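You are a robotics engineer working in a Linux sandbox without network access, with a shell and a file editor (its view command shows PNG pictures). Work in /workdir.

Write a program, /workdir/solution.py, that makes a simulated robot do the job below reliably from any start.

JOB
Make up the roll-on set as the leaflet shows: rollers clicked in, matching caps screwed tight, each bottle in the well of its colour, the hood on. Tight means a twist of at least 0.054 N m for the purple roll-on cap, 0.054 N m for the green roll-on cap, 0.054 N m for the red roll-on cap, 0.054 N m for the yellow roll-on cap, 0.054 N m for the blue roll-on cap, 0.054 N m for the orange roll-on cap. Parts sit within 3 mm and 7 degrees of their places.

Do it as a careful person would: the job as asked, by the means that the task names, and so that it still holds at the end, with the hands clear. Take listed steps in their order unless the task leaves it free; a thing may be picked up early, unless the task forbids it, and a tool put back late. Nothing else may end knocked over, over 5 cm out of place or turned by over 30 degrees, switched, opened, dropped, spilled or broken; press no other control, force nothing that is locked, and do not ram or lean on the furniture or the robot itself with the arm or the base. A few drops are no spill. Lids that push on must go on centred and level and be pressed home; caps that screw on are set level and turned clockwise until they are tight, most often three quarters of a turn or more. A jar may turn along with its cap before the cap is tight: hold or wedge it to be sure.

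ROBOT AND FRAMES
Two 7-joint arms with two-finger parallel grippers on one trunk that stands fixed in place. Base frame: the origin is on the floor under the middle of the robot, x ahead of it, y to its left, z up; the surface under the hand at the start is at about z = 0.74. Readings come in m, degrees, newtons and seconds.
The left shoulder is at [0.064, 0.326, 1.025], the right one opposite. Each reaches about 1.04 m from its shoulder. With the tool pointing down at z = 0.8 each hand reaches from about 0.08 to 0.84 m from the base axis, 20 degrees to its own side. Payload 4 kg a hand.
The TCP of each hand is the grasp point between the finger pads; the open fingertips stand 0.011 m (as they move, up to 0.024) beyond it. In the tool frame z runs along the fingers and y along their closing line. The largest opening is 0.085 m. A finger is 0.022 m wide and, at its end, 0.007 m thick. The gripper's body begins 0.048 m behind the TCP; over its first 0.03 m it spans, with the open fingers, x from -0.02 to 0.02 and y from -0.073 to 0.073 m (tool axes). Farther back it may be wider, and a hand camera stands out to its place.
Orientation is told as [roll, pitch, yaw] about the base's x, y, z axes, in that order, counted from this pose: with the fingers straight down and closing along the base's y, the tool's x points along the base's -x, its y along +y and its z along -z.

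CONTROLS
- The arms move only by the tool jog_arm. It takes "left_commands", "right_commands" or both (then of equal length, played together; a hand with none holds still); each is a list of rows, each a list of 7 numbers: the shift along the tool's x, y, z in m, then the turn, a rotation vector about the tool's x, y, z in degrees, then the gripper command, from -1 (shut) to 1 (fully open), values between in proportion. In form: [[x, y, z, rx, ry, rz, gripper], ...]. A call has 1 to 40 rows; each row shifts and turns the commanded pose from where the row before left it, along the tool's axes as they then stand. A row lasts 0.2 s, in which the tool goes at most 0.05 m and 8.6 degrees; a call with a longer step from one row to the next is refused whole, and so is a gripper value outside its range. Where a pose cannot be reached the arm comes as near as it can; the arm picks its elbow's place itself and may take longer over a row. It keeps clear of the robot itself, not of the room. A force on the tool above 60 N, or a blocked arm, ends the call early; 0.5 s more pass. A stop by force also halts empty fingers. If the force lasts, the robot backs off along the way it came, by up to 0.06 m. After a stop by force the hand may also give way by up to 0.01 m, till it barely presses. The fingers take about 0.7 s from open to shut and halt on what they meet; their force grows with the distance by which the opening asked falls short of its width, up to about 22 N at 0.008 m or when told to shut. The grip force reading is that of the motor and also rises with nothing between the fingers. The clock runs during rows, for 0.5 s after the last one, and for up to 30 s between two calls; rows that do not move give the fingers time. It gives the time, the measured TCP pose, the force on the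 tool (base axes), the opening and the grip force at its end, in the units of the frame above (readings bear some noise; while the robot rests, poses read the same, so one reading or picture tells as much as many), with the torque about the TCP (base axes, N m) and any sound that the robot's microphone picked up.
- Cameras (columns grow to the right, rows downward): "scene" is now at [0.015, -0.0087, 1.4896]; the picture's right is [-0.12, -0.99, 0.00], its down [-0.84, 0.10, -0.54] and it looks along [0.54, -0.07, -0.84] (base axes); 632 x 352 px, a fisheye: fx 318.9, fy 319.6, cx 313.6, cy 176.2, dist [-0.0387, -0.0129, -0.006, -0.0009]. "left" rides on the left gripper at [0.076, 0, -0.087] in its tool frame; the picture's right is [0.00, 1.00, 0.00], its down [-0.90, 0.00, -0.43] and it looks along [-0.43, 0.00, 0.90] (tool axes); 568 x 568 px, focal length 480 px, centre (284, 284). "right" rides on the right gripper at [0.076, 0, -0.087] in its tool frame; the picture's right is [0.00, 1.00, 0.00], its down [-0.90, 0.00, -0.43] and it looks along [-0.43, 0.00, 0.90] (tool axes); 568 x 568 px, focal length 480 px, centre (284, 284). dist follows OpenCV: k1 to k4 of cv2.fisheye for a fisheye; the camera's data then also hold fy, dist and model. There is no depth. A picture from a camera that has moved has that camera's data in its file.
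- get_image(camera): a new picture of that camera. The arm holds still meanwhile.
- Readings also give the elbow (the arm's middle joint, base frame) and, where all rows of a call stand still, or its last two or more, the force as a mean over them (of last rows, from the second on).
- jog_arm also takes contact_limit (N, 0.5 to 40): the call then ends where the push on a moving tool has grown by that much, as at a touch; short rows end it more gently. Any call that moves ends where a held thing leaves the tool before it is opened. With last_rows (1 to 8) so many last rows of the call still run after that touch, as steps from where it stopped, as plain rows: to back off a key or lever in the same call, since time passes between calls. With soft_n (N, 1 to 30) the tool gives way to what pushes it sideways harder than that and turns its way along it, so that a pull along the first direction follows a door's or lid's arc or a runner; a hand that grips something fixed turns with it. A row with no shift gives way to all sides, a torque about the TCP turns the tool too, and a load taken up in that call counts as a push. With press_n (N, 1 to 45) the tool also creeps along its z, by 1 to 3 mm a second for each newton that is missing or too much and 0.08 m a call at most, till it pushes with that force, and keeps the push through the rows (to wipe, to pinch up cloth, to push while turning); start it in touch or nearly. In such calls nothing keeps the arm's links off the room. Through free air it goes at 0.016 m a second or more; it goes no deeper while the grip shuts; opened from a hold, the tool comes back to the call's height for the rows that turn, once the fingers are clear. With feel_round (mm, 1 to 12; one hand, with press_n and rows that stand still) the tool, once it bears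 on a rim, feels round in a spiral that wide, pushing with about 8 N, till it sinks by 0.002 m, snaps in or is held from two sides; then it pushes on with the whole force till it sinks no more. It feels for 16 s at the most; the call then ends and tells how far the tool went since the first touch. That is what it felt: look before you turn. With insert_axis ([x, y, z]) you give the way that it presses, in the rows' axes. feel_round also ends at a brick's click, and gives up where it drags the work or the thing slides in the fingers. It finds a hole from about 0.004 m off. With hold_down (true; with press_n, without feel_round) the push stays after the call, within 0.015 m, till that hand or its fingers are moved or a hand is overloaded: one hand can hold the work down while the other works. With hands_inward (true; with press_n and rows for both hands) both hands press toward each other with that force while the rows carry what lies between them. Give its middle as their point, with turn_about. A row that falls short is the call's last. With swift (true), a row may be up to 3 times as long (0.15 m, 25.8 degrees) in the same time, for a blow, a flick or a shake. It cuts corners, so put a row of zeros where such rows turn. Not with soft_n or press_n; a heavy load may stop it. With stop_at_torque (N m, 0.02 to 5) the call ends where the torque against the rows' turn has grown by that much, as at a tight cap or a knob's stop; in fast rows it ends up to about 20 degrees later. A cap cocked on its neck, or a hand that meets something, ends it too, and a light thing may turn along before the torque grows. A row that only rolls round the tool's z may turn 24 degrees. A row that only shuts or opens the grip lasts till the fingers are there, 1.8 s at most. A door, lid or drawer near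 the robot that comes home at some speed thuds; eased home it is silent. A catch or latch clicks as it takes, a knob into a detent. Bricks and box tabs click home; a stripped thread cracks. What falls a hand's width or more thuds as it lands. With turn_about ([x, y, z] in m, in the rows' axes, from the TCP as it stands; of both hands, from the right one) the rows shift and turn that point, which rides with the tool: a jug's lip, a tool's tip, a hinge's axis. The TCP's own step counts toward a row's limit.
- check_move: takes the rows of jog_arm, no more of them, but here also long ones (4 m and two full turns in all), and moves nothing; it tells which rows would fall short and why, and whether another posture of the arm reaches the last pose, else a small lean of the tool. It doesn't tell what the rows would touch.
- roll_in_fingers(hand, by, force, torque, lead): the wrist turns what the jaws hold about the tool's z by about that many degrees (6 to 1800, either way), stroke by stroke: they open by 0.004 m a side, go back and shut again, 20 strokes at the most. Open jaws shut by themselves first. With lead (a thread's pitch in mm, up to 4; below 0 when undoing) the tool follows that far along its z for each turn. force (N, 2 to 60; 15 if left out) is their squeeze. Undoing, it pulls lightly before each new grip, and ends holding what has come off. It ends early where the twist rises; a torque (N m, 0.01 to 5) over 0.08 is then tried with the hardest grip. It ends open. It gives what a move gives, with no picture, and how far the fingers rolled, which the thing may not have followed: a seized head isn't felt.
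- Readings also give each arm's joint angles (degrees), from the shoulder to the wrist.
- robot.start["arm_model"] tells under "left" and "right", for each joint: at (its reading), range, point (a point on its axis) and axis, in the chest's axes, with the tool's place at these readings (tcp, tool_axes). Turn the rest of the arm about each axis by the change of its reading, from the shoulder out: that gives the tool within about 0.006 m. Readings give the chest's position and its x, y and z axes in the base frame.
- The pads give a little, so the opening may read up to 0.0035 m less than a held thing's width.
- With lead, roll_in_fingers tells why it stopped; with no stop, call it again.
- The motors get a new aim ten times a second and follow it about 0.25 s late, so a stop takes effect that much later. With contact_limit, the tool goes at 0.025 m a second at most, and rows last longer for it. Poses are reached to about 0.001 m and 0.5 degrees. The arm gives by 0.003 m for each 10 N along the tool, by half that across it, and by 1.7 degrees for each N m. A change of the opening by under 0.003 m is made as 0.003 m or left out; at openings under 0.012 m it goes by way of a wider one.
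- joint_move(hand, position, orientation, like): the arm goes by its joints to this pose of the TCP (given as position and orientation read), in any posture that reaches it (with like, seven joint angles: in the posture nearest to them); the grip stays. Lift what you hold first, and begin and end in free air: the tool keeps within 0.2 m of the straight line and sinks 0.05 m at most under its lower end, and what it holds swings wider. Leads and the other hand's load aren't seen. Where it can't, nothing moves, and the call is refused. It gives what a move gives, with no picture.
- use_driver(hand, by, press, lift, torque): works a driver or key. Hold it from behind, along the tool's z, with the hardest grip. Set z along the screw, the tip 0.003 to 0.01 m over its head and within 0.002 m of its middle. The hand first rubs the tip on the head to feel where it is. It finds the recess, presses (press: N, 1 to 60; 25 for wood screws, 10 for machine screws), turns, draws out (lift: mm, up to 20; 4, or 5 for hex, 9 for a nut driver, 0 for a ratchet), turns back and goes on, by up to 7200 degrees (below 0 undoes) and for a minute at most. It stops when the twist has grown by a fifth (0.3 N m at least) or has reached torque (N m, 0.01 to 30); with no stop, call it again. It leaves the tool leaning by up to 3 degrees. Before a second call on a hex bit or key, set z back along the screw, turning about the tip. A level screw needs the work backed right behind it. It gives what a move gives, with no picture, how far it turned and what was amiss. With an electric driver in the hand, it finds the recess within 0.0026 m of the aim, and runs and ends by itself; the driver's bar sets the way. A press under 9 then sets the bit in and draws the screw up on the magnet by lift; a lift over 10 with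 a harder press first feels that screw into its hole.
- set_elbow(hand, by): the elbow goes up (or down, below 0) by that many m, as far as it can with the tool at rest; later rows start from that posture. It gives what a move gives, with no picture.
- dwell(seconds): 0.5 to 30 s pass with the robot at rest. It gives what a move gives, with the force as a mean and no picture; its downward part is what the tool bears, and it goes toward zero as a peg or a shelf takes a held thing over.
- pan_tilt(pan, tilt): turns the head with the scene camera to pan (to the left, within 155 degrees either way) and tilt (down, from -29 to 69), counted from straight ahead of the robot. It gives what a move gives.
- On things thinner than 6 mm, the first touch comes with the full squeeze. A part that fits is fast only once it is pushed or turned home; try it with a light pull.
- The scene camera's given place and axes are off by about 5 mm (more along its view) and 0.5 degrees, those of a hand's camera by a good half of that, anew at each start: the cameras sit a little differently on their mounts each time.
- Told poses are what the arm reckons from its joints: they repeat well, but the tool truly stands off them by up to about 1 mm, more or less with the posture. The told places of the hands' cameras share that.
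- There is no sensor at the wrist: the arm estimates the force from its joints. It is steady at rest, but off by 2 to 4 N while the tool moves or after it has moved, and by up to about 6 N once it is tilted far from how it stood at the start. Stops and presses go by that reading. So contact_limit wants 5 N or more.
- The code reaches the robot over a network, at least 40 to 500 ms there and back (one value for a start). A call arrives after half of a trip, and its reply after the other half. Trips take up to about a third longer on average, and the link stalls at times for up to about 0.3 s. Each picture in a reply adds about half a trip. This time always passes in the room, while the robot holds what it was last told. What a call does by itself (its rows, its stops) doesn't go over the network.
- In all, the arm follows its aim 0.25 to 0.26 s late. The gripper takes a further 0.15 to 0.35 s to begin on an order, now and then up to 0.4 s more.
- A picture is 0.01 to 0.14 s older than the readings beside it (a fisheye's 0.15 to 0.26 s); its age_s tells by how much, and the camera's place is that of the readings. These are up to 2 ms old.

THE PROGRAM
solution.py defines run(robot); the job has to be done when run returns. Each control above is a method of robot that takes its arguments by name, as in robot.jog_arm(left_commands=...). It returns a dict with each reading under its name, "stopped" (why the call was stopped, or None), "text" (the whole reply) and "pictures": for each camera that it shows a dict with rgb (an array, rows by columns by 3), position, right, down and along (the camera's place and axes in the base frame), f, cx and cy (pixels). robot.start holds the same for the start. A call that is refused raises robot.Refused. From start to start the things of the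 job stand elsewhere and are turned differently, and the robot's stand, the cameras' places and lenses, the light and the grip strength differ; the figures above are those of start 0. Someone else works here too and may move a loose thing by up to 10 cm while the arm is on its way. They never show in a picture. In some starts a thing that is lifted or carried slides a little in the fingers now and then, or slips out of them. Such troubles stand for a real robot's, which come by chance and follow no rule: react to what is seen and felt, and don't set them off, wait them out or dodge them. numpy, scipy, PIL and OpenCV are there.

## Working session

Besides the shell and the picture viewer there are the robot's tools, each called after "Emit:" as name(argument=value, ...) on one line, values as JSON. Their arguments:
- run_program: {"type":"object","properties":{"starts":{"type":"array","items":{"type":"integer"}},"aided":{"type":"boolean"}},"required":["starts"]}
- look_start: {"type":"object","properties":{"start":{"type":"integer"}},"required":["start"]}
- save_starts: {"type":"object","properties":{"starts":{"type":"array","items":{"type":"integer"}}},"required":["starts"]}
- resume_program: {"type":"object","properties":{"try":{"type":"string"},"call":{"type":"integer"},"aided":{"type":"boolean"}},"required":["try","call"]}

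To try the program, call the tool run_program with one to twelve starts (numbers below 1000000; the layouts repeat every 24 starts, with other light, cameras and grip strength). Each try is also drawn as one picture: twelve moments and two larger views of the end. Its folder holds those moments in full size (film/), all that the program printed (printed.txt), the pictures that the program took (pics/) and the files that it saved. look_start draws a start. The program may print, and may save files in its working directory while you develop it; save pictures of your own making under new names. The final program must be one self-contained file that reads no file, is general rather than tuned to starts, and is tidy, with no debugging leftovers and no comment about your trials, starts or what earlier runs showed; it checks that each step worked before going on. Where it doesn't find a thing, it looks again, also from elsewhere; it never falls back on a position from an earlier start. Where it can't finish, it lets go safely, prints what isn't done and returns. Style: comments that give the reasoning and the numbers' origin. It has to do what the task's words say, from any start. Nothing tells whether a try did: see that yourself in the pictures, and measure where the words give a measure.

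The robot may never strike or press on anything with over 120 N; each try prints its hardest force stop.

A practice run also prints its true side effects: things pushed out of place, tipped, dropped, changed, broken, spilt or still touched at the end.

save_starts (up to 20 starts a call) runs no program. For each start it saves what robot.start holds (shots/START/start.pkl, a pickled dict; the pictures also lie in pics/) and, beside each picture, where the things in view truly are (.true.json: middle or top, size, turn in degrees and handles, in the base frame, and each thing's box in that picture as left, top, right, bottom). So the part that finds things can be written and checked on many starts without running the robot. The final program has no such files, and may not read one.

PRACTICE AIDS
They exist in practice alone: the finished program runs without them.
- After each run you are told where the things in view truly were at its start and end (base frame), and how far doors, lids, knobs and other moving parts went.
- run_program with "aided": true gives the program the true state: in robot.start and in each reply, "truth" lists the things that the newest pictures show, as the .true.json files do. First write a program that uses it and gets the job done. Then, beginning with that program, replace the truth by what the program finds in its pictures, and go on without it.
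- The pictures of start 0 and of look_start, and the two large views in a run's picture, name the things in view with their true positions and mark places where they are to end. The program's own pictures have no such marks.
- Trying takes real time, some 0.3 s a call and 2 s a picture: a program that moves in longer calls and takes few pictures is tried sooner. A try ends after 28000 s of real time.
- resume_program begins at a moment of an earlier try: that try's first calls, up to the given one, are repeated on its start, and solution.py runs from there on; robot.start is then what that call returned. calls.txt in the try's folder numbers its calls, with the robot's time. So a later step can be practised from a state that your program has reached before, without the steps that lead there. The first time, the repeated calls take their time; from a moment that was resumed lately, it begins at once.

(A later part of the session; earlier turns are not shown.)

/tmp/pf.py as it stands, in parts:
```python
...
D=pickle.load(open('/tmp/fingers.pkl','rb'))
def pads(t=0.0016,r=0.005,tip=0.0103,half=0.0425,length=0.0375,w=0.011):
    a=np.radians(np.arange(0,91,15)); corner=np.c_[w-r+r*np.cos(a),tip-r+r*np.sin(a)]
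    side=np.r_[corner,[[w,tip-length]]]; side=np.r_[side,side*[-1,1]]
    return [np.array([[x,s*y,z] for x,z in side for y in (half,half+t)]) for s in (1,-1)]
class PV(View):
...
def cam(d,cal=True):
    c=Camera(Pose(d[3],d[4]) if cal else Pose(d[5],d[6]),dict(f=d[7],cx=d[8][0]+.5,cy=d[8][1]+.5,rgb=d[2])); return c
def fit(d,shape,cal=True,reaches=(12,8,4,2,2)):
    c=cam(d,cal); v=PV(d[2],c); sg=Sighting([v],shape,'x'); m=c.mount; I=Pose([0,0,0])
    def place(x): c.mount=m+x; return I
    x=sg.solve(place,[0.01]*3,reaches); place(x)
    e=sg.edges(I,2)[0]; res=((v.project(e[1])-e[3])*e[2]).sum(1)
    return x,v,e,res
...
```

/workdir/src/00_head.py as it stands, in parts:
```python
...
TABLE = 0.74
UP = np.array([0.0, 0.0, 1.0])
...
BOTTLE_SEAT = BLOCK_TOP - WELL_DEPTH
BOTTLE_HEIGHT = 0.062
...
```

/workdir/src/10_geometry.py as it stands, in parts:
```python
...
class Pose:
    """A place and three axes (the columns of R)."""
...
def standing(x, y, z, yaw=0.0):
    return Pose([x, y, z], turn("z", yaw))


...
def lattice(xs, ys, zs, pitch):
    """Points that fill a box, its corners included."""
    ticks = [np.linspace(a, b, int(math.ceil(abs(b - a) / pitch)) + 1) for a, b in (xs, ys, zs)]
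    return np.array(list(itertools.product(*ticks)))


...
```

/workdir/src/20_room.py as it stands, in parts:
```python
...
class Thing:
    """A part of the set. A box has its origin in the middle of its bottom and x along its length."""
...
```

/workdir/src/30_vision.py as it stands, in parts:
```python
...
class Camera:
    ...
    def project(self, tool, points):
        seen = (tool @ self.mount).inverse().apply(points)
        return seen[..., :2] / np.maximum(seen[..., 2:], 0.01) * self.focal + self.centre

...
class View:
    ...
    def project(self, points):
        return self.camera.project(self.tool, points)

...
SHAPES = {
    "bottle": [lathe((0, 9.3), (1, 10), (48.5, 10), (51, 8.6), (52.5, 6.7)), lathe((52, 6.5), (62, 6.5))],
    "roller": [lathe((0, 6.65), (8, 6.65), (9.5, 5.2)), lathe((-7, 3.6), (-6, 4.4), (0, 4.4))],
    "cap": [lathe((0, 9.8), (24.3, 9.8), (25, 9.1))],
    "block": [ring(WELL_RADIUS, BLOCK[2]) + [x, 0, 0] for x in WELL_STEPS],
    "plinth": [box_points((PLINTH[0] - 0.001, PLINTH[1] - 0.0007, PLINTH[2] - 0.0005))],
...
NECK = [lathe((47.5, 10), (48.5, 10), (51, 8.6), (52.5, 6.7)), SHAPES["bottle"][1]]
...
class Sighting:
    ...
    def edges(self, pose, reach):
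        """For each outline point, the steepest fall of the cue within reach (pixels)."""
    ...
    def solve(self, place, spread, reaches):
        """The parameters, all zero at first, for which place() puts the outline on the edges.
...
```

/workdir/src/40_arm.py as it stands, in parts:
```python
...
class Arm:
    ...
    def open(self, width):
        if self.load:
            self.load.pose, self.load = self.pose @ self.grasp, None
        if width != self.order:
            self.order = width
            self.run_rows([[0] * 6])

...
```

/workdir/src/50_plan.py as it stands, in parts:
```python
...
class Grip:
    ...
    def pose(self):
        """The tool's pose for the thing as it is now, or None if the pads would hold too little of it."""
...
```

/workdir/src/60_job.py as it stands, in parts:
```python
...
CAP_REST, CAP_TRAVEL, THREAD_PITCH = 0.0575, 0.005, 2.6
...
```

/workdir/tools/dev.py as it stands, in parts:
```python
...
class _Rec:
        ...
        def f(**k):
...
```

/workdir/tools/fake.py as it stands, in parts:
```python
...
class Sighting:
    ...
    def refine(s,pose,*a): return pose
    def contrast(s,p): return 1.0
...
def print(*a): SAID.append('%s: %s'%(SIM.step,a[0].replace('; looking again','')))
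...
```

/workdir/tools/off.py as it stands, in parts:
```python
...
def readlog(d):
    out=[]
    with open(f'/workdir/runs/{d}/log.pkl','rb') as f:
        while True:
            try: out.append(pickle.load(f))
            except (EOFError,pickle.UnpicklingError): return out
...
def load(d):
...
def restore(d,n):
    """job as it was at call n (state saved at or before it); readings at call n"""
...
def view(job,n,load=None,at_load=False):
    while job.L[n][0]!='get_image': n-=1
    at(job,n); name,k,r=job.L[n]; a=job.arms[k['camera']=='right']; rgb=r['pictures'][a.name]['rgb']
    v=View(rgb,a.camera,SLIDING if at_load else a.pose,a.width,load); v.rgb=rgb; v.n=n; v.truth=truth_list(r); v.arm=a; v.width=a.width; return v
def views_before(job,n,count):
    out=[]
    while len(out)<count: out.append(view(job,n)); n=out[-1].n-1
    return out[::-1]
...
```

View /tmp/m.png

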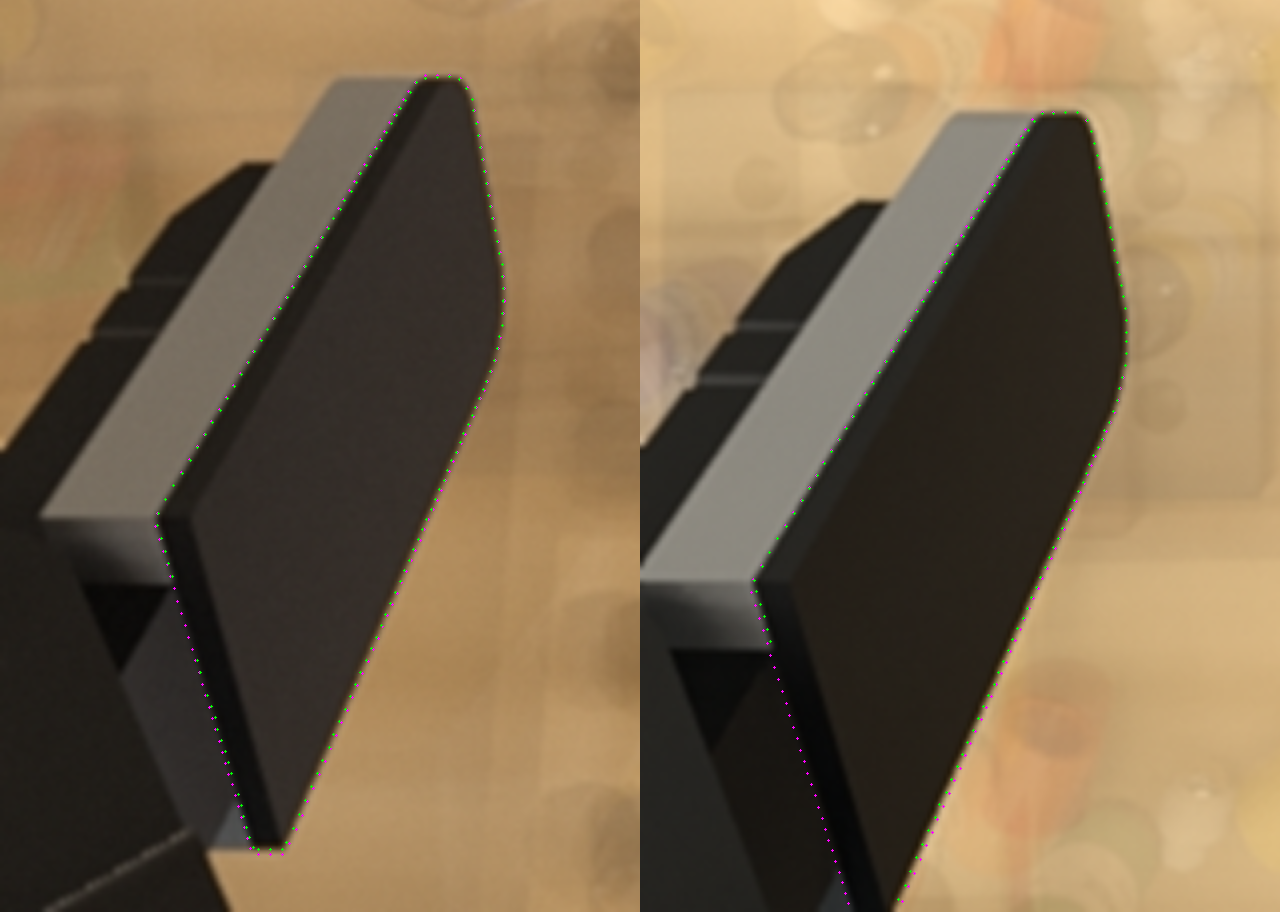

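```bash
cd /workdir; cat > /tmp/pf2.py <<'E'
exec(open('/tmp/pf.py').read().split("if __name__")[0])
from scipy.optimize import least_squares
# gather edge targets once, then fit pad parameters with per-camera translation, roll and blur
E=[]
for d in D[:12]+D[24:]:
    x,v,e,res=fit(d,pads()); E.append((d,v,e[3],e[4]/e[4].max()))
def dist(v,shape,T):
    out=np.full(len(T),-1e9); best=None
    for solid in shape:
        px=v.project(solid).astype(np.float64); h=px[cv2.convexHull(px.astype(np.float32),returnPoints=False,clockwise=False)[:,0]]
        s=np.roll(h,-1,0)-h; n=np.c_[s[:,1],-s[:,0]]/(np.linalg.norm(s,axis=1)[:,None]+1e-9)
        dd=(T@n.T-(h*n).sum(1)).max(1); best=dd if best is None else np.minimum(best,dd)
    return best
def percam(shape,item,free):
    d,v,T,w=item; c=v.camera; m=c.mount; f=c.focal
    def r(x):
        y=np.zeros(8); y[free]=x
        c.mount=Pose([0,0,0],Rotation.from_rotvec(y[3:6],degrees=True).as_matrix())@(m+y[:3]/1000); c.focal=f*(1+y[7]/100)
        return np.r_[(dist(v,shape,T)+y[6])*np.sqrt(w),y[3:6]*0.3,y[7]*0.1]
    o=least_squares(r,np.zeros(len(free)),loss='soft_l1',f_scale=0.3,diff_step=None,max_nfev=8); res=r(o.x); c.mount=m; c.focal=f; return o.x,res
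def total(p,free=[0,1,2,3,4,5,6]):
    shape=pads(t=p[0]/1000,r=p[1]/1000,length=p[2]/1000,w=p[3]/1000)
    return np.concatenate([percam(shape,it,free)[1] for it in E[::2]])
o=least_squares(total,[1.6,5,37.5,11],loss='soft_l1',f_scale=0.3,diff_step=0.01,max_nfev=8); print(o.x,np.sqrt((o.fun**2).mean()))
p=o.x; shape=pads(t=p[0]/1000,r=p[1]/1000,length=p[2]/1000,w=p[3]/1000)
for it in E:
    x,res=percam(shape,it,[0,1,2,3,4,5,6,7]); x0,res0=percam(shape,it,[0,1,2,6]); print(it[0][0],it[0][1],np.round(x,2),'%.3f %.3f'%(np.sqrt((res**2).mean()),np.sqrt((res0**2).mean())))
E
time OMP_NUM_THREADS=1 python /tmp/pf2.py
```

```text
[ 1.578   4.8729 37.2794 10.9205] 0.09464761837691377
020_start0 left [-0.06 -0.09  0.13  0.21 -0.13 -0.16  0.21 -0.01] 0.082 0.389
020_start0 right [ 0.01 -0.04  0.18  0.24  0.17 -0.06  0.22  0.04] 0.084 0.355
020_start10 left [-0.01 -0.06  0.17 -0.06  0.07 -0.17  0.15  0.  ] 0.088 0.155
020_start10 right [-0.04 -0.    0.25  0.01  0.16 -0.    0.16 -0.09] 0.087 0.108
020_start2 left [-0.01  0.01  0.22  0.07  0.2   0.04  0.2  -0.03] 0.091 0.130
020_start2 right [-0.03 -0.03  0.21  0.05  0.06 -0.08  0.3  -0.03] 0.099 0.176
020_start5 left [ 0.03  0.03  0.08 -0.1   0.02  0.05  0.13  0.12] 0.089 0.182
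020_start5 right [-0.01  0.01  0.13  0.09  0.1   0.04  0.28  0.03] 0.078 0.113
020_start6 left [-0.02 -0.09  0.17 -0.08 -0.01 -0.27  0.11  0.01] 0.146 0.237
020_start6 right [-0.08  0.08  0.27 -0.11 -0.    0.18  0.05 -0.11] 0.094 0.310
020_start9 left [ 0.02 -0.03  0.07  0.08  0.04 -0.08  0.16  0.13] 0.082 0.168
020_start9 right [-0.06  0.    0.27  0.15  0.07  0.03  0.27 -0.09] 0.085 0.184
022_start11 left [-0.01 -0.02  0.13  0.04 -0.01 -0.04  0.32  0.06] 0.082 0.114
022_start11 right [-0.06 -0.02  0.26  0.08  0.01 -0.05  0.19 -0.07] 0.088 0.165
022_start2 left [-0.    0.01  0.2  -0.07  0.22  0.04  0.19 -0.03] 0.084 0.161
022_start2 right [-0.09 -0.01  0.28  0.03 -0.07 -0.02  0.29 -0.11] 0.078 0.100
022_start3 left [-0.05 -0.01  0.2  -0.15  0.07 -0.04  0.06 -0.05] 0.086 0.169
022_start3 right [-0.04 -0.03  0.2  -0.09  0.1  -0.09 -0.01 -0.05] 0.083 0.121
022_start4 left [-0.    0.04  0.06 -0.14 -0.03  0.08  0.01  0.1 ] 0.116 0.257
022_start4 right [-0.03 -0.05  0.19  0.19  0.08 -0.08  0.26 -0.01] 0.085 0.289
022_start8 left [ 0.01 -0.02  0.14  0.06  0.19 -0.06  0.25  0.03] 0.074 0.143
022_start8 right [-0.01  0.02  0.23  0.06  0.24  0.07  0.17 -0.05] 0.086 0.126
022_start9 left [-0.01 -0.04  0.11 -0.   -0.01 -0.12  0.16  0.07] 0.093 0.140
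022_start9 right [-0.07  0.    0.26  0.16  0.03  0.04  0.25 -0.09] 0.092 0.191
real	0m18.190s
user	0m17.839s
sys	0m0.232s
```

```bash
cd /workdir; cat > /tmp/pf3.py <<'E'
exec(open('/tmp/pf.py').read().split("if __name__")[0])
import re
PADS=pads(t=0.00158,r=0.0049,length=0.0373,w=0.01092,tip=float(os.environ.get('TIP',0.0103)))
def fit6(d):
    c=cam(d,False); v=PV(d[2],c); sg=Sighting([v],PADS,'x'); m=c.mount; I=Pose([0,0,0])
    def place(x): c.mount=Pose([0,0,0],Rotation.from_rotvec(x[3:],degrees=True).as_matrix())@(m+x[:3]); return I
    # coarse: translation by search
    best=max(((sg.contrast(place(np.r_[t,0,0,0])),tuple(t)) for t in lattice((-0.006,0.006),(-0.005,0.005),(-0.01,0.01),0.0025)))
    m=m+np.array(best[1])
    x=sg.solve(place,[0.01]*3+[2]*3,(12,8,4,2,2,2)); place(x)
    return c.mount,x
if __name__=='__main__':
    out={}
    for d in sorted(D,key=lambda d:(d[0][4:],d[1])):
        m,x=fit6(d); out[d[0],d[1]]=(m.p,m.R); told=Pose(d[5],d[6]); cal=Pose(d[3],d[4])
        rv=lambda a,b: Rotation.from_matrix(a.R@b.R.T).as_rotvec(degrees=True)
        print(d[0],d[1],'pads-told',np.round(1000*(m.p-told.p),2),np.round(rv(m,told),2),' pads-cal',np.round(1000*(m.p-cal.p),2),np.round(rv(m,cal),2))
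    pickle.dump(out,open('/tmp/mounts.pkl','wb'))
    print(np.mean([1000*(out[d[0],d[1]][0]-d[5]) for d in D],0),np.mean([1000*(out[d[0],d[1]][0]-d[3]) for d in D],0))
E
time OMP_NUM_THREADS=1 python /tmp/pf3.py
```

```text
020_start0 left pads-told [-1.85  2.12  3.44] [ 0.12  0.14 -0.26]  pads-cal [-0.24  0.4  -0.34] [ 0.22 -0.11 -0.14]
021_start0 left pads-told [-1.83  2.12  3.45] [ 0.13  0.13 -0.27]  pads-cal [-0.64  0.29 -0.65] [ 0.18 -0.01 -0.11]
020_start0 right pads-told [ 0.22  2.43 -1.52] [ 0.03 -0.01 -0.31]  pads-cal [-0.99  0.68 -0.72] [ 0.25  0.16 -0.04]
021_start0 right pads-told [ 0.23  2.41 -1.52] [ 0.02 -0.02 -0.32]  pads-cal [-0.73  0.33 -0.71] [ 0.2   0.08 -0.07]
020_start10 left pads-told [-1.46  2.13  2.5 ] [ 0.06 -0.09 -0.08]  pads-cal [-1.2  -0.41 -0.53] [-0.05  0.08 -0.15]
021_start10 left pads-told [-1.43  2.14  2.53] [ 0.06 -0.11 -0.08]  pads-cal [-1.15 -0.43 -0.78] [-0.13  0.14 -0.16]
020_start10 right pads-told [-2.99 -1.01  3.02] [0.03 0.29 0.06]  pads-cal [-1.35  0.05  0.17] [ 0.    0.12 -0.01]
021_start10 right pads-told [-2.99 -1.02  3.02] [0.03 0.29 0.06]  pads-cal [-1.51 -0.58  0.37] [-0.11  0.15 -0.03]
022_start11 left pads-told [-6.58 -9.01  8.9 ] [ 0.07 -0.18 -3.96]  pads-cal [-6.9  -9.81 12.29] [ 0.14 -0.07 -3.93]
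022_start11 right pads-told [-3.61  1.06  1.6 ] [-0.11 -0.2  -0.12]  pads-cal [-0.4   0.11 -0.77] [ 0.07  0.01 -0.06]
020_start2 left pads-told [-1.73  2.74 -0.59] [0.11 0.15 0.18]  pads-cal [-1.23  0.32 -1.82] [0.07 0.21 0.05]
021_start2 left pads-told [-1.76  2.76 -0.62] [0.11 0.17 0.19]  pads-cal [-1.35 -0.22 -2.37] [-0.04  0.31  0.04]
022_start2 left pads-told [-1.74  2.75 -0.6 ] [0.1  0.16 0.19]  pads-cal [-1.26 -0.23 -1.91] [-0.07  0.23  0.05]
020_start2 right pads-told [-2.63 -0.08  2.5 ] [ 0.15 -0.18 -0.13]  pads-cal [-1.03 -0.04 -0.59] [ 0.06  0.13 -0.08]
021_start2 right pads-told [-2.62 -0.07  2.5 ] [ 0.16 -0.19 -0.13]  pads-cal [-0.88  0.12 -0.54] [ 0.11  0.1  -0.05]
022_start2 right pads-told [-2.62 -0.1   2.5 ] [ 0.15 -0.19 -0.14]  pads-cal [-0.59  0.04 -0.14] [ 0.04 -0.02 -0.02]
022_start3 left pads-told [ 1.59 -0.03  4.08] [ 0.04 -0.02  0.05]  pads-cal [-0.95 -0.68 -1.08] [-0.15  0.08 -0.04]
022_start3 right pads-told [-1.22 -1.48  3.03] [-0.34 -0.07 -0.19]  pads-cal [-0.84 -0.52 -0.71] [-0.08  0.09 -0.09]
022_start4 left pads-told [-6.42 -7.29  8.53] [-0.2  -0.19 -4.1 ]  pads-cal [ -7.46 -11.34  12.27] [-0.09  0.   -4.05]
022_start4 right pads-told [0.23 0.1  1.64] [ 0.36  0.23 -0.04]  pads-cal [-0.92  0.52 -0.68] [ 0.18  0.06 -0.09]
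020_start5 left pads-told [ -6.11 -10.61   8.93] [ 0.25 -0.48 -3.48]  pads-cal [-7.76 -9.74 13.3 ] [ 0.1  -0.16 -3.68]
021_start5 left pads-told [ -6.13 -10.59   8.94] [ 0.26 -0.46 -3.48]  pads-cal [-7.81 -9.24 13.14] [ 0.18 -0.13 -3.64]
020_start5 right pads-told [1.35 0.36 0.37] [ 0.01  0.14 -0.12]  pads-cal [-1.18  0.29 -0.82] [0.09 0.13 0.05]
021_start5 right pads-told [1.34 0.38 0.36] [ 0.01  0.15 -0.1 ]  pads-cal [-1.04  0.69 -0.66] [0.16 0.08 0.06]
020_start6 left pads-told [-5.17 -8.38  5.61] [ 0.38  0.19 -4.07]  pads-cal [ -8.02 -10.74  13.85] [ 0.02 -0.02 -4.03]
021_start6 left pads-told [ 2.01  1.55 -7.86] [ 0.26  0.15 -0.32]  pads-cal [-0.9  -0.36  0.19] [-0.01 -0.   -0.21]
020_start6 right pads-told [ 0.04 -1.67 -0.86] [-0.24  0.08  0.15]  pads-cal [-0.98 -0.02  0.13] [-0.11  0.03  0.19]
021_start6 right pads-told [ 0.05 -1.66 -0.86] [-0.24  0.08  0.15]  pads-cal [-1.11 -0.1  -0.11] [-0.11  0.05  0.18]
022_start8 left pads-told [ 0.83  0.46 -0.28] [ 0.   -0.03 -0.09]  pads-cal [-1.06  0.1  -1.54] [ 0.05  0.15 -0.06]
022_start8 right pads-told [ 2.11  0.9  -3.6 ] [ 0.19 -0.07  0.17]  pads-cal [-1.26  0.34 -2.14] [0.07 0.21 0.08]
020_start9 left pads-told [ 1.72  0.43 -0.8 ] [-0.08  0.02 -0.17]  pads-cal [-1.21  0.1   0.2 ] [ 0.07  0.01 -0.08]
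021_start9 left pads-told [ 1.71  0.45 -0.81] [-0.07  0.02 -0.16]  pads-cal [-1.23 -0.02  0.52] [ 0.04 -0.04 -0.09]
022_start9 left pads-told [ 1.71  0.44 -0.8 ] [-0.07  0.02 -0.16]  pads-cal [-1.33 -0.04  0.37] [ 0.02 -0.01 -0.1 ]
020_start9 right pads-told [ 0.49 -1.41 -1.59] [0.2  0.18 0.03]  pads-cal [-1.19  0.44 -0.31] [ 0.14  0.05 -0.  ]
021_start9 right pads-told [ 0.47 -1.4  -1.6 ] [0.21 0.19 0.03]  pads-cal [-1.31  0.93  0.04] [0.24 0.03 0.07]
022_start9 right pads-told [ 0.47 -1.4  -1.62] [0.21 0.2  0.03]  pads-cal [-1.18  0.55  0.1 ] [0.17 0.02 0.03]
[-1.2309 -0.8194  1.4424] [-1.9499 -1.3394  1.3056]
real	0m16.361s
user	0m15.981s
sys	0m0.364s
```

```bash
cd /workdir; cat > /tmp/pf4.py <<'E'
exec(open('/tmp/pf3.py').read().split("def fit6")[0])
def fit6(d,start=None):
    c=cam(d,False); v=PV(d[2],c); sg=Sighting([v],PADS,'x'); I=Pose([0,0,0])
    if start is not None: c.mount=start
    for spread,reaches in ((0.0,(40,30,20,12,8)),(1.0,(6,4,2,2,2))):
        m=c.mount
        def place(x): c.mount=Pose([0,0,0],Rotation.from_rotvec(x[3:],degrees=True).as_matrix())@(m+x[:3]); return I
        place(sg.solve(place,[0.005]*3+[spread]*3,reaches))
    e=sg.edges(I,2)[0]; res=((v.project(e[1])-e[3])*e[2]).sum(1); w=e[4]
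    return c.mount,np.sqrt((res**2*w).sum()/w.sum())
if __name__=='__main__':
    out={}; rng=np.random.default_rng(0); bad=0
    for d in sorted(D,key=lambda d:(d[0][4:],d[1])):
        m,x=fit6(d); out[d[0],d[1]]=(m.p,m.R); told=Pose(d[5],d[6]); cal=Pose(d[3],d[4])
        rv=lambda a,b: Rotation.from_matrix(a.R@b.R.T).as_rotvec(degrees=True)
        errs=[]
        for _ in range(6):
            off=rng.normal(0,1,3)*[0.003,0.003,0.005]; m2,x2=fit6(d,Pose(m.p+off,told.R)); e=1000*np.linalg.norm(m2.p-m.p)
            if e>0.15: errs.append((np.round(off*1000,1),round(e,1),round(x2,2)))
        if d[0]>'021': print(d[0],d[1],'pads-told',np.round(1000*(m.p-told.p),2),np.round(rv(m,told),2),'%.2f'%x,errs)
        elif errs: print(errs)
    pickle.dump(out,open('/tmp/mounts.pkl','wb'))
    print(np.mean([1000*(out[d[0],d[1]][0]-d[5]) for d in D],0),np.mean([1000*(out[d[0],d[1]][0]-d[3]) for d in D],0))
E
time OMP_NUM_THREADS=1 python /tmp/pf4.py
```

```text
021_start0 left pads-told [-1.82  2.17  3.48] [ 0.14  0.12 -0.25] 0.24 []
021_start0 right pads-told [ 0.2   2.46 -1.55] [ 0.03  0.01 -0.3 ] 0.26 []
021_start10 left pads-told [-1.45  2.16  2.51] [ 0.07 -0.09 -0.07] 0.22 []
021_start10 right pads-told [-2.99 -0.97  3.03] [0.04 0.29 0.07] 0.22 []
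022_start11 left pads-told [ 0.2   1.   -4.33] [-0.01 -0.1  -0.06] 0.35 []
022_start11 right pads-told [-3.64  1.09  1.58] [-0.1  -0.18 -0.11] 0.23 []
021_start2 left pads-told [-1.73  2.72 -0.58] [0.1  0.15 0.17] 0.24 []
022_start2 left pads-told [-1.71  2.72 -0.58] [0.1  0.14 0.18] 0.23 []
021_start2 right pads-told [-2.65 -0.09  2.47] [ 0.15 -0.17 -0.13] 0.29 []
022_start2 right pads-told [-2.66 -0.1   2.46] [ 0.15 -0.16 -0.14] 0.28 []
022_start3 left pads-told [ 1.58 -0.04  4.06] [ 0.03 -0.    0.04] 0.12 []
022_start3 right pads-told [-1.23 -1.42  3.02] [-0.32 -0.06 -0.16] 0.09 []
022_start4 left pads-told [ 0.37  3.7  -4.35] [-0.24 -0.2   0.03] 0.10 []
022_start4 right pads-told [0.29 0.08 1.69] [ 0.35  0.19 -0.05] 0.27 []
021_start5 left pads-told [ 0.7  -1.19 -4.36] [ 0.06 -0.31  0.23] 0.21 []
021_start5 right pads-told [1.38 0.38 0.4 ] [ 0.01  0.12 -0.1 ] 0.30 []
021_start6 left pads-told [ 2.03  1.56 -7.84] [ 0.26  0.14 -0.31] 0.17 []
[(array([ -0.8, -11.7,   2.3]), np.float64(35.1), np.float64(1.38))]
021_start6 right pads-told [ 0.06 -1.66 -0.84] [-0.24  0.06  0.15] 0.10 []
022_start8 left pads-told [ 0.82  0.47 -0.29] [ 0.01 -0.02 -0.09] 0.27 []
022_start8 right pads-told [ 2.1   0.88 -3.61] [ 0.17 -0.07  0.16] 0.22 []
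021_start9 left pads-told [ 1.72  0.47 -0.8 ] [-0.06  0.02 -0.15] 0.24 []
022_start9 left pads-told [ 1.71  0.46 -0.81] [-0.07  0.02 -0.15] 0.24 []
021_start9 right pads-told [ 0.52 -1.43 -1.56] [0.19 0.16 0.02] 0.27 []
022_start9 right pads-told [ 0.51 -1.43 -1.58] [0.2  0.17 0.02] 0.27 []
[-0.269   0.5672 -0.3885] [-0.988   0.0471 -0.5252]
real	0m15.539s
user	0m14.605s
sys	0m1.072s
```

```bash
cd /workdir; cat > /tmp/ev.py <<'E'
exec(open('/workdir/tools/off.py').read())
import re
M=pickle.load(open('/tmp/mounts.pkl','rb')); R=collections.defaultdict(list)
for d in sys.argv[1:]:
    job=restore(d,0); step=None; cal=[a.camera.mount for a in job.arms]
    for l in open(f'runs/{d}/notes.txt'):
        if l[0]!=' ': step=l.split()[:3]
        m=re.match(r'  (align|locate) \[(\d+)\]',l)
        if not m or step[0]=='survey': continue
        n=int(m[2])
        if m[1]=='align' and step[0]=='fit' and step[1] in('roller','cap'): what='neck'; key=step[2]+' .*bottle'
        elif m[1]=='locate' and 'bottle' in l: what='bottle'; key=step[2]+' .*bottle'
        elif m[1]=='align' and step[0]=='tighten': what='cap'; key=step[2]+' roll-on cap'
        else: continue
        V=views_before(job,n,2); a=V[0].arm
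        T=[t for v in V for t in v.truth if re.match(key,t['name'])]
        if not T or V[1].arm is not a: continue
        if what=='neck': V=[view(job,v.n,lattice((-0.013,0.013),(-0.01,0.01),(-0.005,0.03),1.0)) for v in V]
        c=np.array(T[0]['centre']); z={'neck':BOTTLE_SEAT,'bottle':TABLE,'cap':BOTTLE_SEAT+CAP_REST}[what]; pose=standing(c[0],c[1],z)
        shape,cue={'neck':(NECK,'dark'),'bottle':(SHAPES['bottle'],'solid'),'cap':(SHAPES['cap'],step[2])}[what]
        others=[Thing('roller',pose+UP*BOTTLE_HEIGHT)] if step[1]=='cap' and what=='neck' else []
        h=V[0].tool.R[:,1]*[1,1,0]; h/=np.linalg.norm(h); fw=np.cross(UP,h); fw*=np.sign(fw@(V[0].tool.R[:,0]+V[0].tool.R[:,2]))
        level=abs(V[0].tool.R[2,2])<0.6; row=[]
        for mount in (cal[a.name=='right'],Pose(*M[d,a.name])):
            a.camera.mount=mount; f=Sighting(V,shape,cue,others).refine(pose,0.006,0.0,0.0005); e=1000*(f.p-pose.p); row+=[e@fw,e@h,e[2]]
        R[what,level,d,a.name].append(row)
np.set_printoptions(precision=1)
for k in sorted(R): print(k,len(R[k]),np.median(R[k],0),np.abs(R[k]).max(0))
for k in {k[:2] for k in R}:
    x=np.vstack([R[q] for q in R if q[:2]==k]); print(k,len(x),'mean',np.round(x.mean(0),2).tolist(),'sd',np.round(x.std(0),2).tolist())
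E
time OMP_NUM_THREADS=1 python /tmp/ev.py 022_start2 022_start3 022_start4 022_start8 022_start9 022_start11 021_start10 021_start5 021_start6 021_start0 | grep -v "'bottle', False, \|'cap', False, "
```

```text
('bottle', np.False_, '021_start10', 'left') 3 [ 0.5 -1.3 -0.1 -0.3 -1.1  0.3] [1.2 1.9 0.4 0.6 1.7 0.7]
('bottle', np.False_, '021_start10', 'right') 3 [-0.1  0.   0.2 -1.  -0.2  0. ] [0.7 0.5 0.4 1.7 0.6 0.2]
('bottle', np.False_, '021_start5', 'left') 6 [ 0.4 -0.2  0.1 -0.6 -0.   0.2] [0.9 0.6 0.4 1.  0.4 0.4]
('bottle', np.False_, '021_start6', 'left') 1 [-0.   0.5 -0.1 -0.8  0.5 -0.2] [0.  0.5 0.1 0.8 0.5 0.2]
('bottle', np.False_, '021_start6', 'right') 5 [ 0.5  0.   0.3 -0.5  0.   0.3] [0.6 0.4 0.5 1.  0.5 0.4]
('bottle', np.False_, '022_start11', 'right') 6 [ 0.1  0.  -0.1 -0.3 -0.   0.2] [0.7 0.4 0.5 0.9 0.4 0.6]
('bottle', np.False_, '022_start2', 'left') 5 [ 0.4  0.2 -0.1 -0.5  0.1  0.6] [1.2 0.5 0.8 0.8 0.4 1.1]
('bottle', np.False_, '022_start2', 'right') 1 [ 0.2 -0.4  0.6 -0.4 -0.5  0.7] [0.2 0.4 0.6 0.4 0.5 0.7]
('bottle', np.False_, '022_start3', 'left') 3 [ 0.1 -0.1 -0.2 -0.7 -0.2  0.3] [0.6 0.6 0.5 0.8 0.7 0.4]
('bottle', np.False_, '022_start3', 'right') 3 [ 0.2  0.3 -0.  -0.5  0.1  0.3] [0.4 0.3 0.2 0.6 0.2 0.4]
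('bottle', np.False_, '022_start4', 'left') 4 [ 0.2 -0.7 -0.4 -0.6 -0.7 -0.2] [0.5 0.9 0.6 1.1 1.  0.3]
('bottle', np.False_, '022_start4', 'right') 2 [ 0.1  0.6 -0.2 -0.8  0.7  0.1] [0.3 0.7 0.3 0.9 0.7 0.1]
('bottle', np.False_, '022_start8', 'left') 5 [ 0.7 -0.3 -0.1 -0.2 -0.3  0.6] [1.  0.5 0.3 0.6 0.5 0.6]
('bottle', np.False_, '022_start8', 'right') 1 [1.2 1.2 0.2 0.2 1.2 0.8] [1.2 1.2 0.2 0.2 1.2 0.8]
('bottle', np.False_, '022_start9', 'left') 1 [ 0.7 -0.1  0.4 -0.5 -0.1  0.2] [0.7 0.1 0.4 0.5 0.1 0.2]
('bottle', np.False_, '022_start9', 'right') 5 [ 0.8 -0.4  0.4 -0.3 -0.4  0.3] [1.4 0.8 0.5 0.8 0.8 0.4]
('cap', np.False_, '021_start5', 'left') 1 [-0.4  0.2 -0.5 -1.3  0.4 -0.5] [0.4 0.2 0.5 1.3 0.4 0.5]
('cap', np.False_, '022_start11', 'right') 6 [ 0.4 -0.  -0.4 -0.2 -0.1 -0.2] [0.8 0.4 0.7 0.6 0.4 0.4]
('cap', np.False_, '022_start2', 'left') 3 [ 0.6  0.1 -0.3 -0.4  0.1  0.3] [1.8 0.4 0.8 0.9 0.3 0.4]
('cap', np.False_, '022_start2', 'right') 4 [-0.3  0.3 -0.4 -0.9  0.2 -0.4] [0.6 0.5 0.5 1.3 0.4 0.5]
('cap', np.False_, '022_start3', 'left') 1 [ 0.4 -0.2 -0.8 -0.5 -0.3 -0.3] [0.4 0.2 0.8 0.5 0.3 0.3]
('cap', np.False_, '022_start3', 'right') 5 [-0.2  0.4 -0.4 -0.8  0.2 -0.2] [0.5 0.4 0.5 1.1 0.3 0.3]
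('cap', np.False_, '022_start4', 'left') 1 [ 0.5 -0.5 -0.1 -0.3 -0.5  0.1] [0.5 0.5 0.1 0.3 0.5 0.1]
('cap', np.False_, '022_start4', 'right') 5 [ 0.4  0.1 -0.6 -0.8  0.1 -0.4] [0.6 0.9 0.6 1.5 0.9 0.5]
('cap', np.False_, '022_start9', 'right') 6 [ 1.1 -0.3  0.1 -0.1 -0.3  0.1] [1.3 0.8 0.8 0.4 0.8 0.8]
('cap', np.True_, '021_start5', 'right') 1 [ 1.1 -0.2  0.3  0.3 -0.1 -0.3] [1.1 0.2 0.3 0.3 0.1 0.3]
('cap', np.True_, '022_start11', 'left') 6 [ 0.7 -0.2 -0.7 -0.3 -0.1 -0.7] [1.6 0.5 1.2 1.5 0.5 1.1]
('cap', np.True_, '022_start2', 'left') 4 [ 1.1  0.1  0.7 -0.7  0.1  0.4] [1.7 0.9 1.  1.4 0.9 0.7]
('cap', np.True_, '022_start2', 'right') 3 [ 0.6  0.6 -0.2  0.2  0.6 -0.7] [0.6 1.3 2.4 0.3 1.2 2.9]
('cap', np.True_, '022_start3', 'left') 5 [ 0.2  0.6  0.5 -1.   0.4 -0. ] [1.4 1.2 0.6 1.5 1.1 0.4]
('cap', np.True_, '022_start3', 'right') 1 [ 0.1  0.5  0.3 -0.7  0.3 -0.1] [0.1 0.5 0.3 0.7 0.3 0.1]
('cap', np.True_, '022_start4', 'left') 5 [ 0.5  0.1  0.3 -0.3  0.1 -0.3] [1.4 0.6 0.6 1.2 0.5 0.5]
('cap', np.True_, '022_start4', 'right') 1 [-0.2  0.2 -0.3 -1.1  0.3 -0.8] [0.2 0.2 0.3 1.1 0.3 0.8]
('cap', np.True_, '022_start9', 'left') 6 [-0.8  0.2  0.9 -1.   0.2 -0.3] [1.9 0.8 1.2 2.  0.8 0.6]
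('neck', np.False_, '022_start8', 'right') 1 [ 0.9 -0.2 -0.1  0.  -0.3  0.4] [0.9 0.2 0.1 0.  0.3 0.4]
('neck', np.True_, '021_start10', 'left') 2 [ 1.4 -0.2  0.7  0.4  0.   0.4] [1.6 0.4 1.  0.6 0.2 0.7]
('neck', np.True_, '021_start10', 'right') 4 [-1.1 -1.   0.4 -1.2 -1.2 -0.4] [1.3 1.2 0.5 1.3 1.4 0.7]
('neck', np.True_, '021_start5', 'left') 7 [ 0.1 -0.3 -0.1 -0.7 -0.1 -0.5] [0.9 0.8 0.6 1.6 0.6 0.6]
('neck', np.True_, '021_start5', 'right') 5 [ 0.5  0.3  0.3 -0.6  0.4 -0.2] [1.  0.4 0.4 0.9 0.4 0.5]
('neck', np.True_, '021_start6', 'left') 2 [-1.7  0.5 -0.1 -2.3  0.5 -0.3] [1.8 0.5 0.2 2.5 0.5 0.4]
('neck', np.True_, '021_start6', 'right') 13 [-0.4  0.5  0.  -1.3  0.6 -0.4] [1.5 0.9 0.4 2.1 0.9 0.8]
('neck', np.True_, '022_start11', 'left') 3 [-0.1 -0.1 -0.4 -0.9 -0.1 -0.4] [0.4 0.7 0.5 1.3 0.7 0.6]
('neck', np.True_, '022_start11', 'right') 9 [ 0.1 -0.1 -0.  -0.8 -0.1 -0.1] [0.8 0.8 0.3 1.7 0.9 0.4]
('neck', np.True_, '022_start2', 'left') 3 [ 1.2  0.2  0.3 -0.6  0.1 -0.1] [1.7 0.2 0.5 0.7 0.1 0.3]
('neck', np.True_, '022_start2', 'right') 9 [ 0.1  0.3 -0.4 -0.5  0.3 -0.5] [1.4 0.8 0.9 2.  0.7 1.3]
('neck', np.True_, '022_start3', 'left') 1 [ 0.4  0.3  0.2 -0.9  0.2 -0. ] [0.4 0.3 0.2 0.9 0.2 0. ]
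('neck', np.True_, '022_start3', 'right') 11 [-0.3  0.  -0.  -1.1 -0.2 -0.4] [0.8 0.6 0.2 1.8 0.8 0.6]
('neck', np.True_, '022_start4', 'left') 2 [ 0.4 -0.6 -0.1 -0.7 -0.6 -0.3] [0.7 0.6 0.3 0.9 0.6 0.4]
('neck', np.True_, '022_start4', 'right') 10 [ 0.2  0.  -0.5 -0.7  0.1 -1.1] [1.  0.8 0.9 1.9 0.8 1.5]
('neck', np.True_, '022_start8', 'left') 3 [ 1.7 -0.5  0.1  0.2 -0.5 -0.3] [2.4 0.7 0.3 0.8 0.7 0.7]
('neck', np.True_, '022_start8', 'right') 5 [3.9 1.2 1.  1.9 1.2 0.6] [5.  1.4 1.2 2.9 1.4 0.8]
('neck', np.True_, '022_start9', 'left') 5 [ 0.   0.1  0.2 -0.8  0.2 -0.1] [0.7 0.7 0.9 1.2 0.6 0.5]
('neck', np.True_, '022_start9', 'right') 7 [ 0.1  0.  -0.  -1.1 -0.1 -0. ] [0.9 1.1 0.7 1.7 1.  0.2]
('bottle', np.False_) 54 mean [0.38, -0.14, 0.02, -0.47, -0.14, 0.26] sd [0.43, 0.55, 0.32, 0.4, 0.52, 0.29]
('cap', np.False_) 32 mean [0.37, 0.08, -0.3, -0.44, 0.03, -0.12] sd [0.58, 0.36, 0.34, 0.52, 0.35, 0.31]
('neck', np.True_) 101 mean [0.2, 0.07, 0.03, -0.72, 0.04, -0.33] sd [1.19, 0.52, 0.41, 0.91, 0.53, 0.41]
('cap', np.True_) 32 mean [0.3, 0.27, 0.11, -0.56, 0.24, -0.39] sd [0.82, 0.44, 0.76, 0.66, 0.41, 0.61]
('neck', np.False_) 1 mean [0.95, -0.24, -0.15, 0.05, -0.27, 0.37] sd [0.0, 0.0, 0.0, 0.0, 0.0, 0.0]
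real	1m39.843s
user	0m37.399s
sys	1m2.053s
```

```bash
cd /workdir; cat > /tmp/ls.py <<'E'
import re,glob,collections,numpy as np,sys
R=collections.defaultdict(list); T=[]
for f in sorted(glob.glob('/workdir/runs/*/notes.txt')):
    d=f.split('/')[-2]
    if not sys.argv[1]<=d[:3]: continue
    for l in open(f):
        if l[0]!=' ': step=l.split()[:3]
        m=re.match(r'  table \[\d+\] (\S+) \(vision (\S+)\)',l)
        if m: T.append((float(m[1]),float(m[2])))
        m=re.match(r'  inhand \[\d+\] w=(\S+) c0 (\S+) c (\S+) shift \[(.*)\] spin (\S+)',l)
        if m: ih=(m[3],m[4].split(),m[5])
        m=re.match(r'  lowered \[(\d+)\] \[(.*)\]',l)
        if m: R[step[1]].append((float(m[2].split()[2]),np.hypot(*map(float,m[2].split()[:2])),d,m[1],ih))
print('table',np.mean(T,0),np.std(T,0))
for k,v in R.items():
    z=np.array([x[0] for x in v]); print(k,len(v),'z pct',np.round(np.percentile(z,[0,5,25,50,75,95,100]),1),'searched',sum(x[1]>0.9 for x in v))
    S=np.array([[*map(float,x[4][1]),float(x[4][2]),float(x[4][0])] for x in v]); print('   inhand median',np.median(S,0),'iqr',np.round(np.subtract(*np.percentile(S,[75,25],axis=0)),2))
    for x in sorted(v)[:2]+sorted(v)[-5:]: print('   ',x[0],round(x[1],1),*x[2:])
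E
python /tmp/ls.py 020
```

```text
table [-0.02571429  0.12928571] [0.38085832 0.46774481]
block 15 z pct [-0.2 -0.1  0.4  0.6  0.7  1.1  1.2] searched 3
   inhand median [ 0.3   0.   -0.2   0.3   0.46] iqr [0.6  0.   0.55 0.55 0.08]
    -0.2 0.1 020_start10 297 ('0.42', ['-0.1', '-0.', '0.2'], '-0.2')
    -0.0 0.2 021_start10 290 ('0.38', ['0.1', '-0.', '0.2'], '0.0')
    0.7 0.6 021_start2 147 ('0.43', ['0.3', '0.', '-0.2'], '0.5')
    0.7 0.9 020_start9 226 ('0.49', ['-0.5', '-0.', '1.'], '-0.2')
    0.9 0.4 021_start9 145 ('0.46', ['0.6', '0.', '-0.3'], '0.4')
    1.1 0.9 021_start6 253 ('0.51', ['0.5', '0.', '-0.2'], '1.2')
    1.2 0.5 022_start9 146 ('0.46', ['-0.4', '-0.', '0.2'], '0.3')
bottle 90 z pct [-0.8 -0.7 -0.2  0.   0.3  0.8  3.2] searched 5
   inhand median [0.8   0.    2.9   7.3   0.525] iqr [ 2.05 -0.    2.62  6.72  0.17]
    -0.8 0.1 022_start11 168 ('0.69', ['0.1', '-0.', '3.6'], '10.9')
    -0.7 0.2 022_start2 245 ('0.67', ['-0.1', '-0.', '5.1'], '12.1')
    0.8 0.4 021_start6 321 ('0.79', ['5.', '0.', '-2.1'], '4.0')
    1.0 0.2 022_start2 342 ('0.51', ['0.8', '-0.', '2.9'], '6.6')
    1.2 0.3 020_start2 348 ('0.37', ['2.5', '-0.', '1.5'], '5.3')
    2.8 0.1 021_start10 322 ('0.74', ['2.3', '-0.', '2.'], '2.7')
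    3.2 0.7 022_start2 274 ('0.50', ['2.3', '-0.', '3.4'], '5.2')
roller 76 z pct [0.5 0.7 1.2 1.6 2.1 3.2 5.4] searched 18
   inhand median [-1.5    0.     1.25   5.75   0.205] iqr [2.25 0.   3.1  5.55 0.18]
    0.5 0.2 021_start2 617 ('0.20', ['0.5', '-0.', '0.3'], '4.7')
    0.6 0.4 022_start4 865 ('0.20', ['-1.4', '-0.', '1.6'], '7.5')
    3.2 0.5 020_start9 515 ('0.11', ['-1.8', '-0.', '2.9'], '-0.0')
    3.4 0.8 022_start8 1163 ('0.11', ['-4.2', '0.', '-4.2'], '9.5')
    4.1 0.4 021_start9 590 ('0.15', ['-0.7', '-0.', '0.7'], '3.8')
    4.3 1.3 021_start10 952 ('0.15', ['4.1', '-0.', '3.2'], '6.0')
    5.4 0.4 022_start8 1213 ('0.08', ['4.', '0.', '-1.8'], '8.2')
cap 45 z pct [-1.1 -0.8 -0.3  0.2  0.6  1.3  1.6] searched 4
   inhand median [ 0.3   0.   -0.2   1.7   0.51] iqr [2.2 0.  3.3 5.4 0.3]
    -1.1 0.5 021_start6 877 ('0.46', ['0.8', '0.', '-0.9'], '0.4')
    -0.9 0.7 022_start11 819 ('0.39', ['1.2', '0.', '-1.2'], '2.7')
    1.0 0.6 022_start9 857 ('0.64', ['-0.3', '0.', '-0.3'], '1.8')
    1.1 0.3 022_start3 1045 ('0.68', ['-0.1', '-0.', '0.1'], '0.3')
    1.3 0.3 022_start2 856 ('0.21', ['0.5', '-0.', '0.5'], '-0.0')
    1.4 0.2 021_start2 715 ('0.21', ['1.', '0.', '-0.'], '2.3')
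    1.6 0.3 022_start9 907 ('0.71', ['1.7', '0.', '-3.8'], '7.8')
hood 5 z pct [-0.5 -0.4 -0.2  0.   0.3  0.5  0.5] searched 1
   inhand median [ 1.4  0.  -1.5 -0.2  0.5] iqr [1.   0.   1.5  0.5  0.17]
    -0.5 0.9 022_start4 1532 ('0.68', ['1.8', '0.', '-3.'], '-0.8')
    -0.2 0.6 022_start11 1238 ('0.34', ['0.4', '0.', '-1.5'], '1.5')
    -0.5 0.9 022_start4 1532 ('0.68', ['1.8', '0.', '-3.'], '-0.8')
    -0.2 0.6 022_start11 1238 ('0.34', ['0.4', '0.', '-1.5'], '1.5')
    0.0 0.1 022_start3 1340 ('0.50', ['1.4', '0.', '-1.3'], '-0.2')
    0.3 0.2 022_start9 1870 ('0.34', ['1.9', '0.', '-2.8'], '-0.4')
    0.5 0.5 022_start2 1438 ('0.51', ['0.8', '0.', '-1.'], '0.1')
```

```bash
cd /workdir; cat /tmp/rl.py; cat > /tmp/rl2.py <<'E'
exec(open('/workdir/tools/off.py').read())
for d in sys.argv[1:]:
    L=readlog(d); shown=0
    for i,(n,k,r) in enumerate(L):
        if n=='roll_in_fingers' and not isinstance(r,str):
            h=k['hand']; p=L[i-1][2]
            if shown<1: print(r['text']); 
            shown+=1
            if shown<9: print(i,k['by'],'dt %.1f'%(r['t']-p['t']),'j7 %.0f->%.0f'%(p[h+'_joint angles'][6],r[h+'_joint angles'][6]),'z %.4f->%.4f'%(p[h+'_position'][2],r[h+'_position'][2]),'w',r[h+'_width'],r.get('fingers rolled'),r['stopped'])
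E
python /tmp/rl2.py 022_start3 | cut -c1-260
```

```text
import sys; ds=sys.argv[1:]
exec(open('/workdir/tools/off.py').read())
for d in ds:
    L=readlog(d); out=[]; prev=None
    for i,(n,k,r) in enumerate(L):
        if isinstance(r,str): continue
        if n=='roll_in_fingers':
            h=k['hand']; o='left' if h=='right' else 'right'
            if prev[0]!=n: out.append('\n %d %s z0 %.1f |'%(i,h[0],1000*(prev[2][h+'_position'][2]-0.852))); p0=np.array(prev[2][h+'_position'])
            out.append('%.0f %s z%.1f xy%.1f w%.1f Mh%.2f;'%(r.get('fingers rolled',0),(r['stopped'] or '')[4:9],1000*(r[h+'_position'][2]-0.852),1000*np.linalg.norm((r[h+'_position']-p0)[:2]),1000*r[h+'_width'],r[o+'_moment'][2]))
        if 'left_position' in r: prev=(n,k,r)
    print(d,' '.join(out[:60]))
    if d=='022_start2': print(L[1098][2]['text'][:900]); print(L[1099][2]['text'][:400])
t: 1931.0
left_position: [0.6244, 0.0012, 0.8499]
left_orientation: [0.4, -0.3, 149.9]
left_wrist_force: [1.4, -0.4, 2.5]
left_mean force: [1.33, -0.31, 2.59]
left_moment: [0.26, 0.14, 0.07]
left_width: 0.0312
left_grasp_force: 0.1
left_joint angles: [29.4, 57.4, -1.3, 49.7, 0.7, 73.2, -0.2]
left_elbow: [0.371, 0.1609, 1.252]
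right_position: [0.6074, -0.0001, 0.7936]
right_orientation: [-0.6, 82.4, -175.7]
right_wrist_force: [-2.3, 0.3, 3.5]
right_mean force: [-2.28, 0.29, 3.5]
right_moment: [-0.14, 0.22, 0.07]
right_width: 0.0195
right_grasp_force: 24.3
right_joint angles: [51.5, 72.9, 0.2, 109.7, -46.3, -84.1, -2.1]
right_elbow: [0.315, -0.019, 1.149]
chest position: [0.0001, 0.0001, 1.0248]
chest axes: [[1.0, 0.0, 0.0], [0.0, 1.0, 0.0], [0.0, 0.0, 1.0]]
head pan, tilt: [-2.8, 58.1]
fingers rolled: 360.0
strokes: 4
1083 360 dt 32.1 j7 -0->-0 z 0.8516->0.8499 w 0.0312 360.0 None
1084 360 dt 32.4 j7 -0->-0 z 0.8499->0.8477 w 0.0312 360.0 None
1085 360 dt 11.4 j7 -0->6 z 0.8477->0.8479 w 0.0312 2.0 the twist at the wrist rose to the torque asked for
1086 360 dt 11.4 j7 6->14 z 0.8479->0.8479 w 0.0309 2.0 the twist at the wrist rose to the torque asked for
1130 360 dt 32.5 j7 2->1 z 0.8495->0.8466 w 0.0297 360.0 None
1131 360 dt 28.3 j7 1->-33 z 0.8466->0.8449 w 0.0297 261.0 the twist at the wrist rose to the torque asked for
1132 360 dt 11.4 j7 -33->-34 z 0.8449->0.8450 w 0.03 2.0 the twist at the wrist rose to the torque asked for
1168 360 dt 22.4 j7 6->-159 z 0.8522->0.8498 w 0.0312 360.0 None
```

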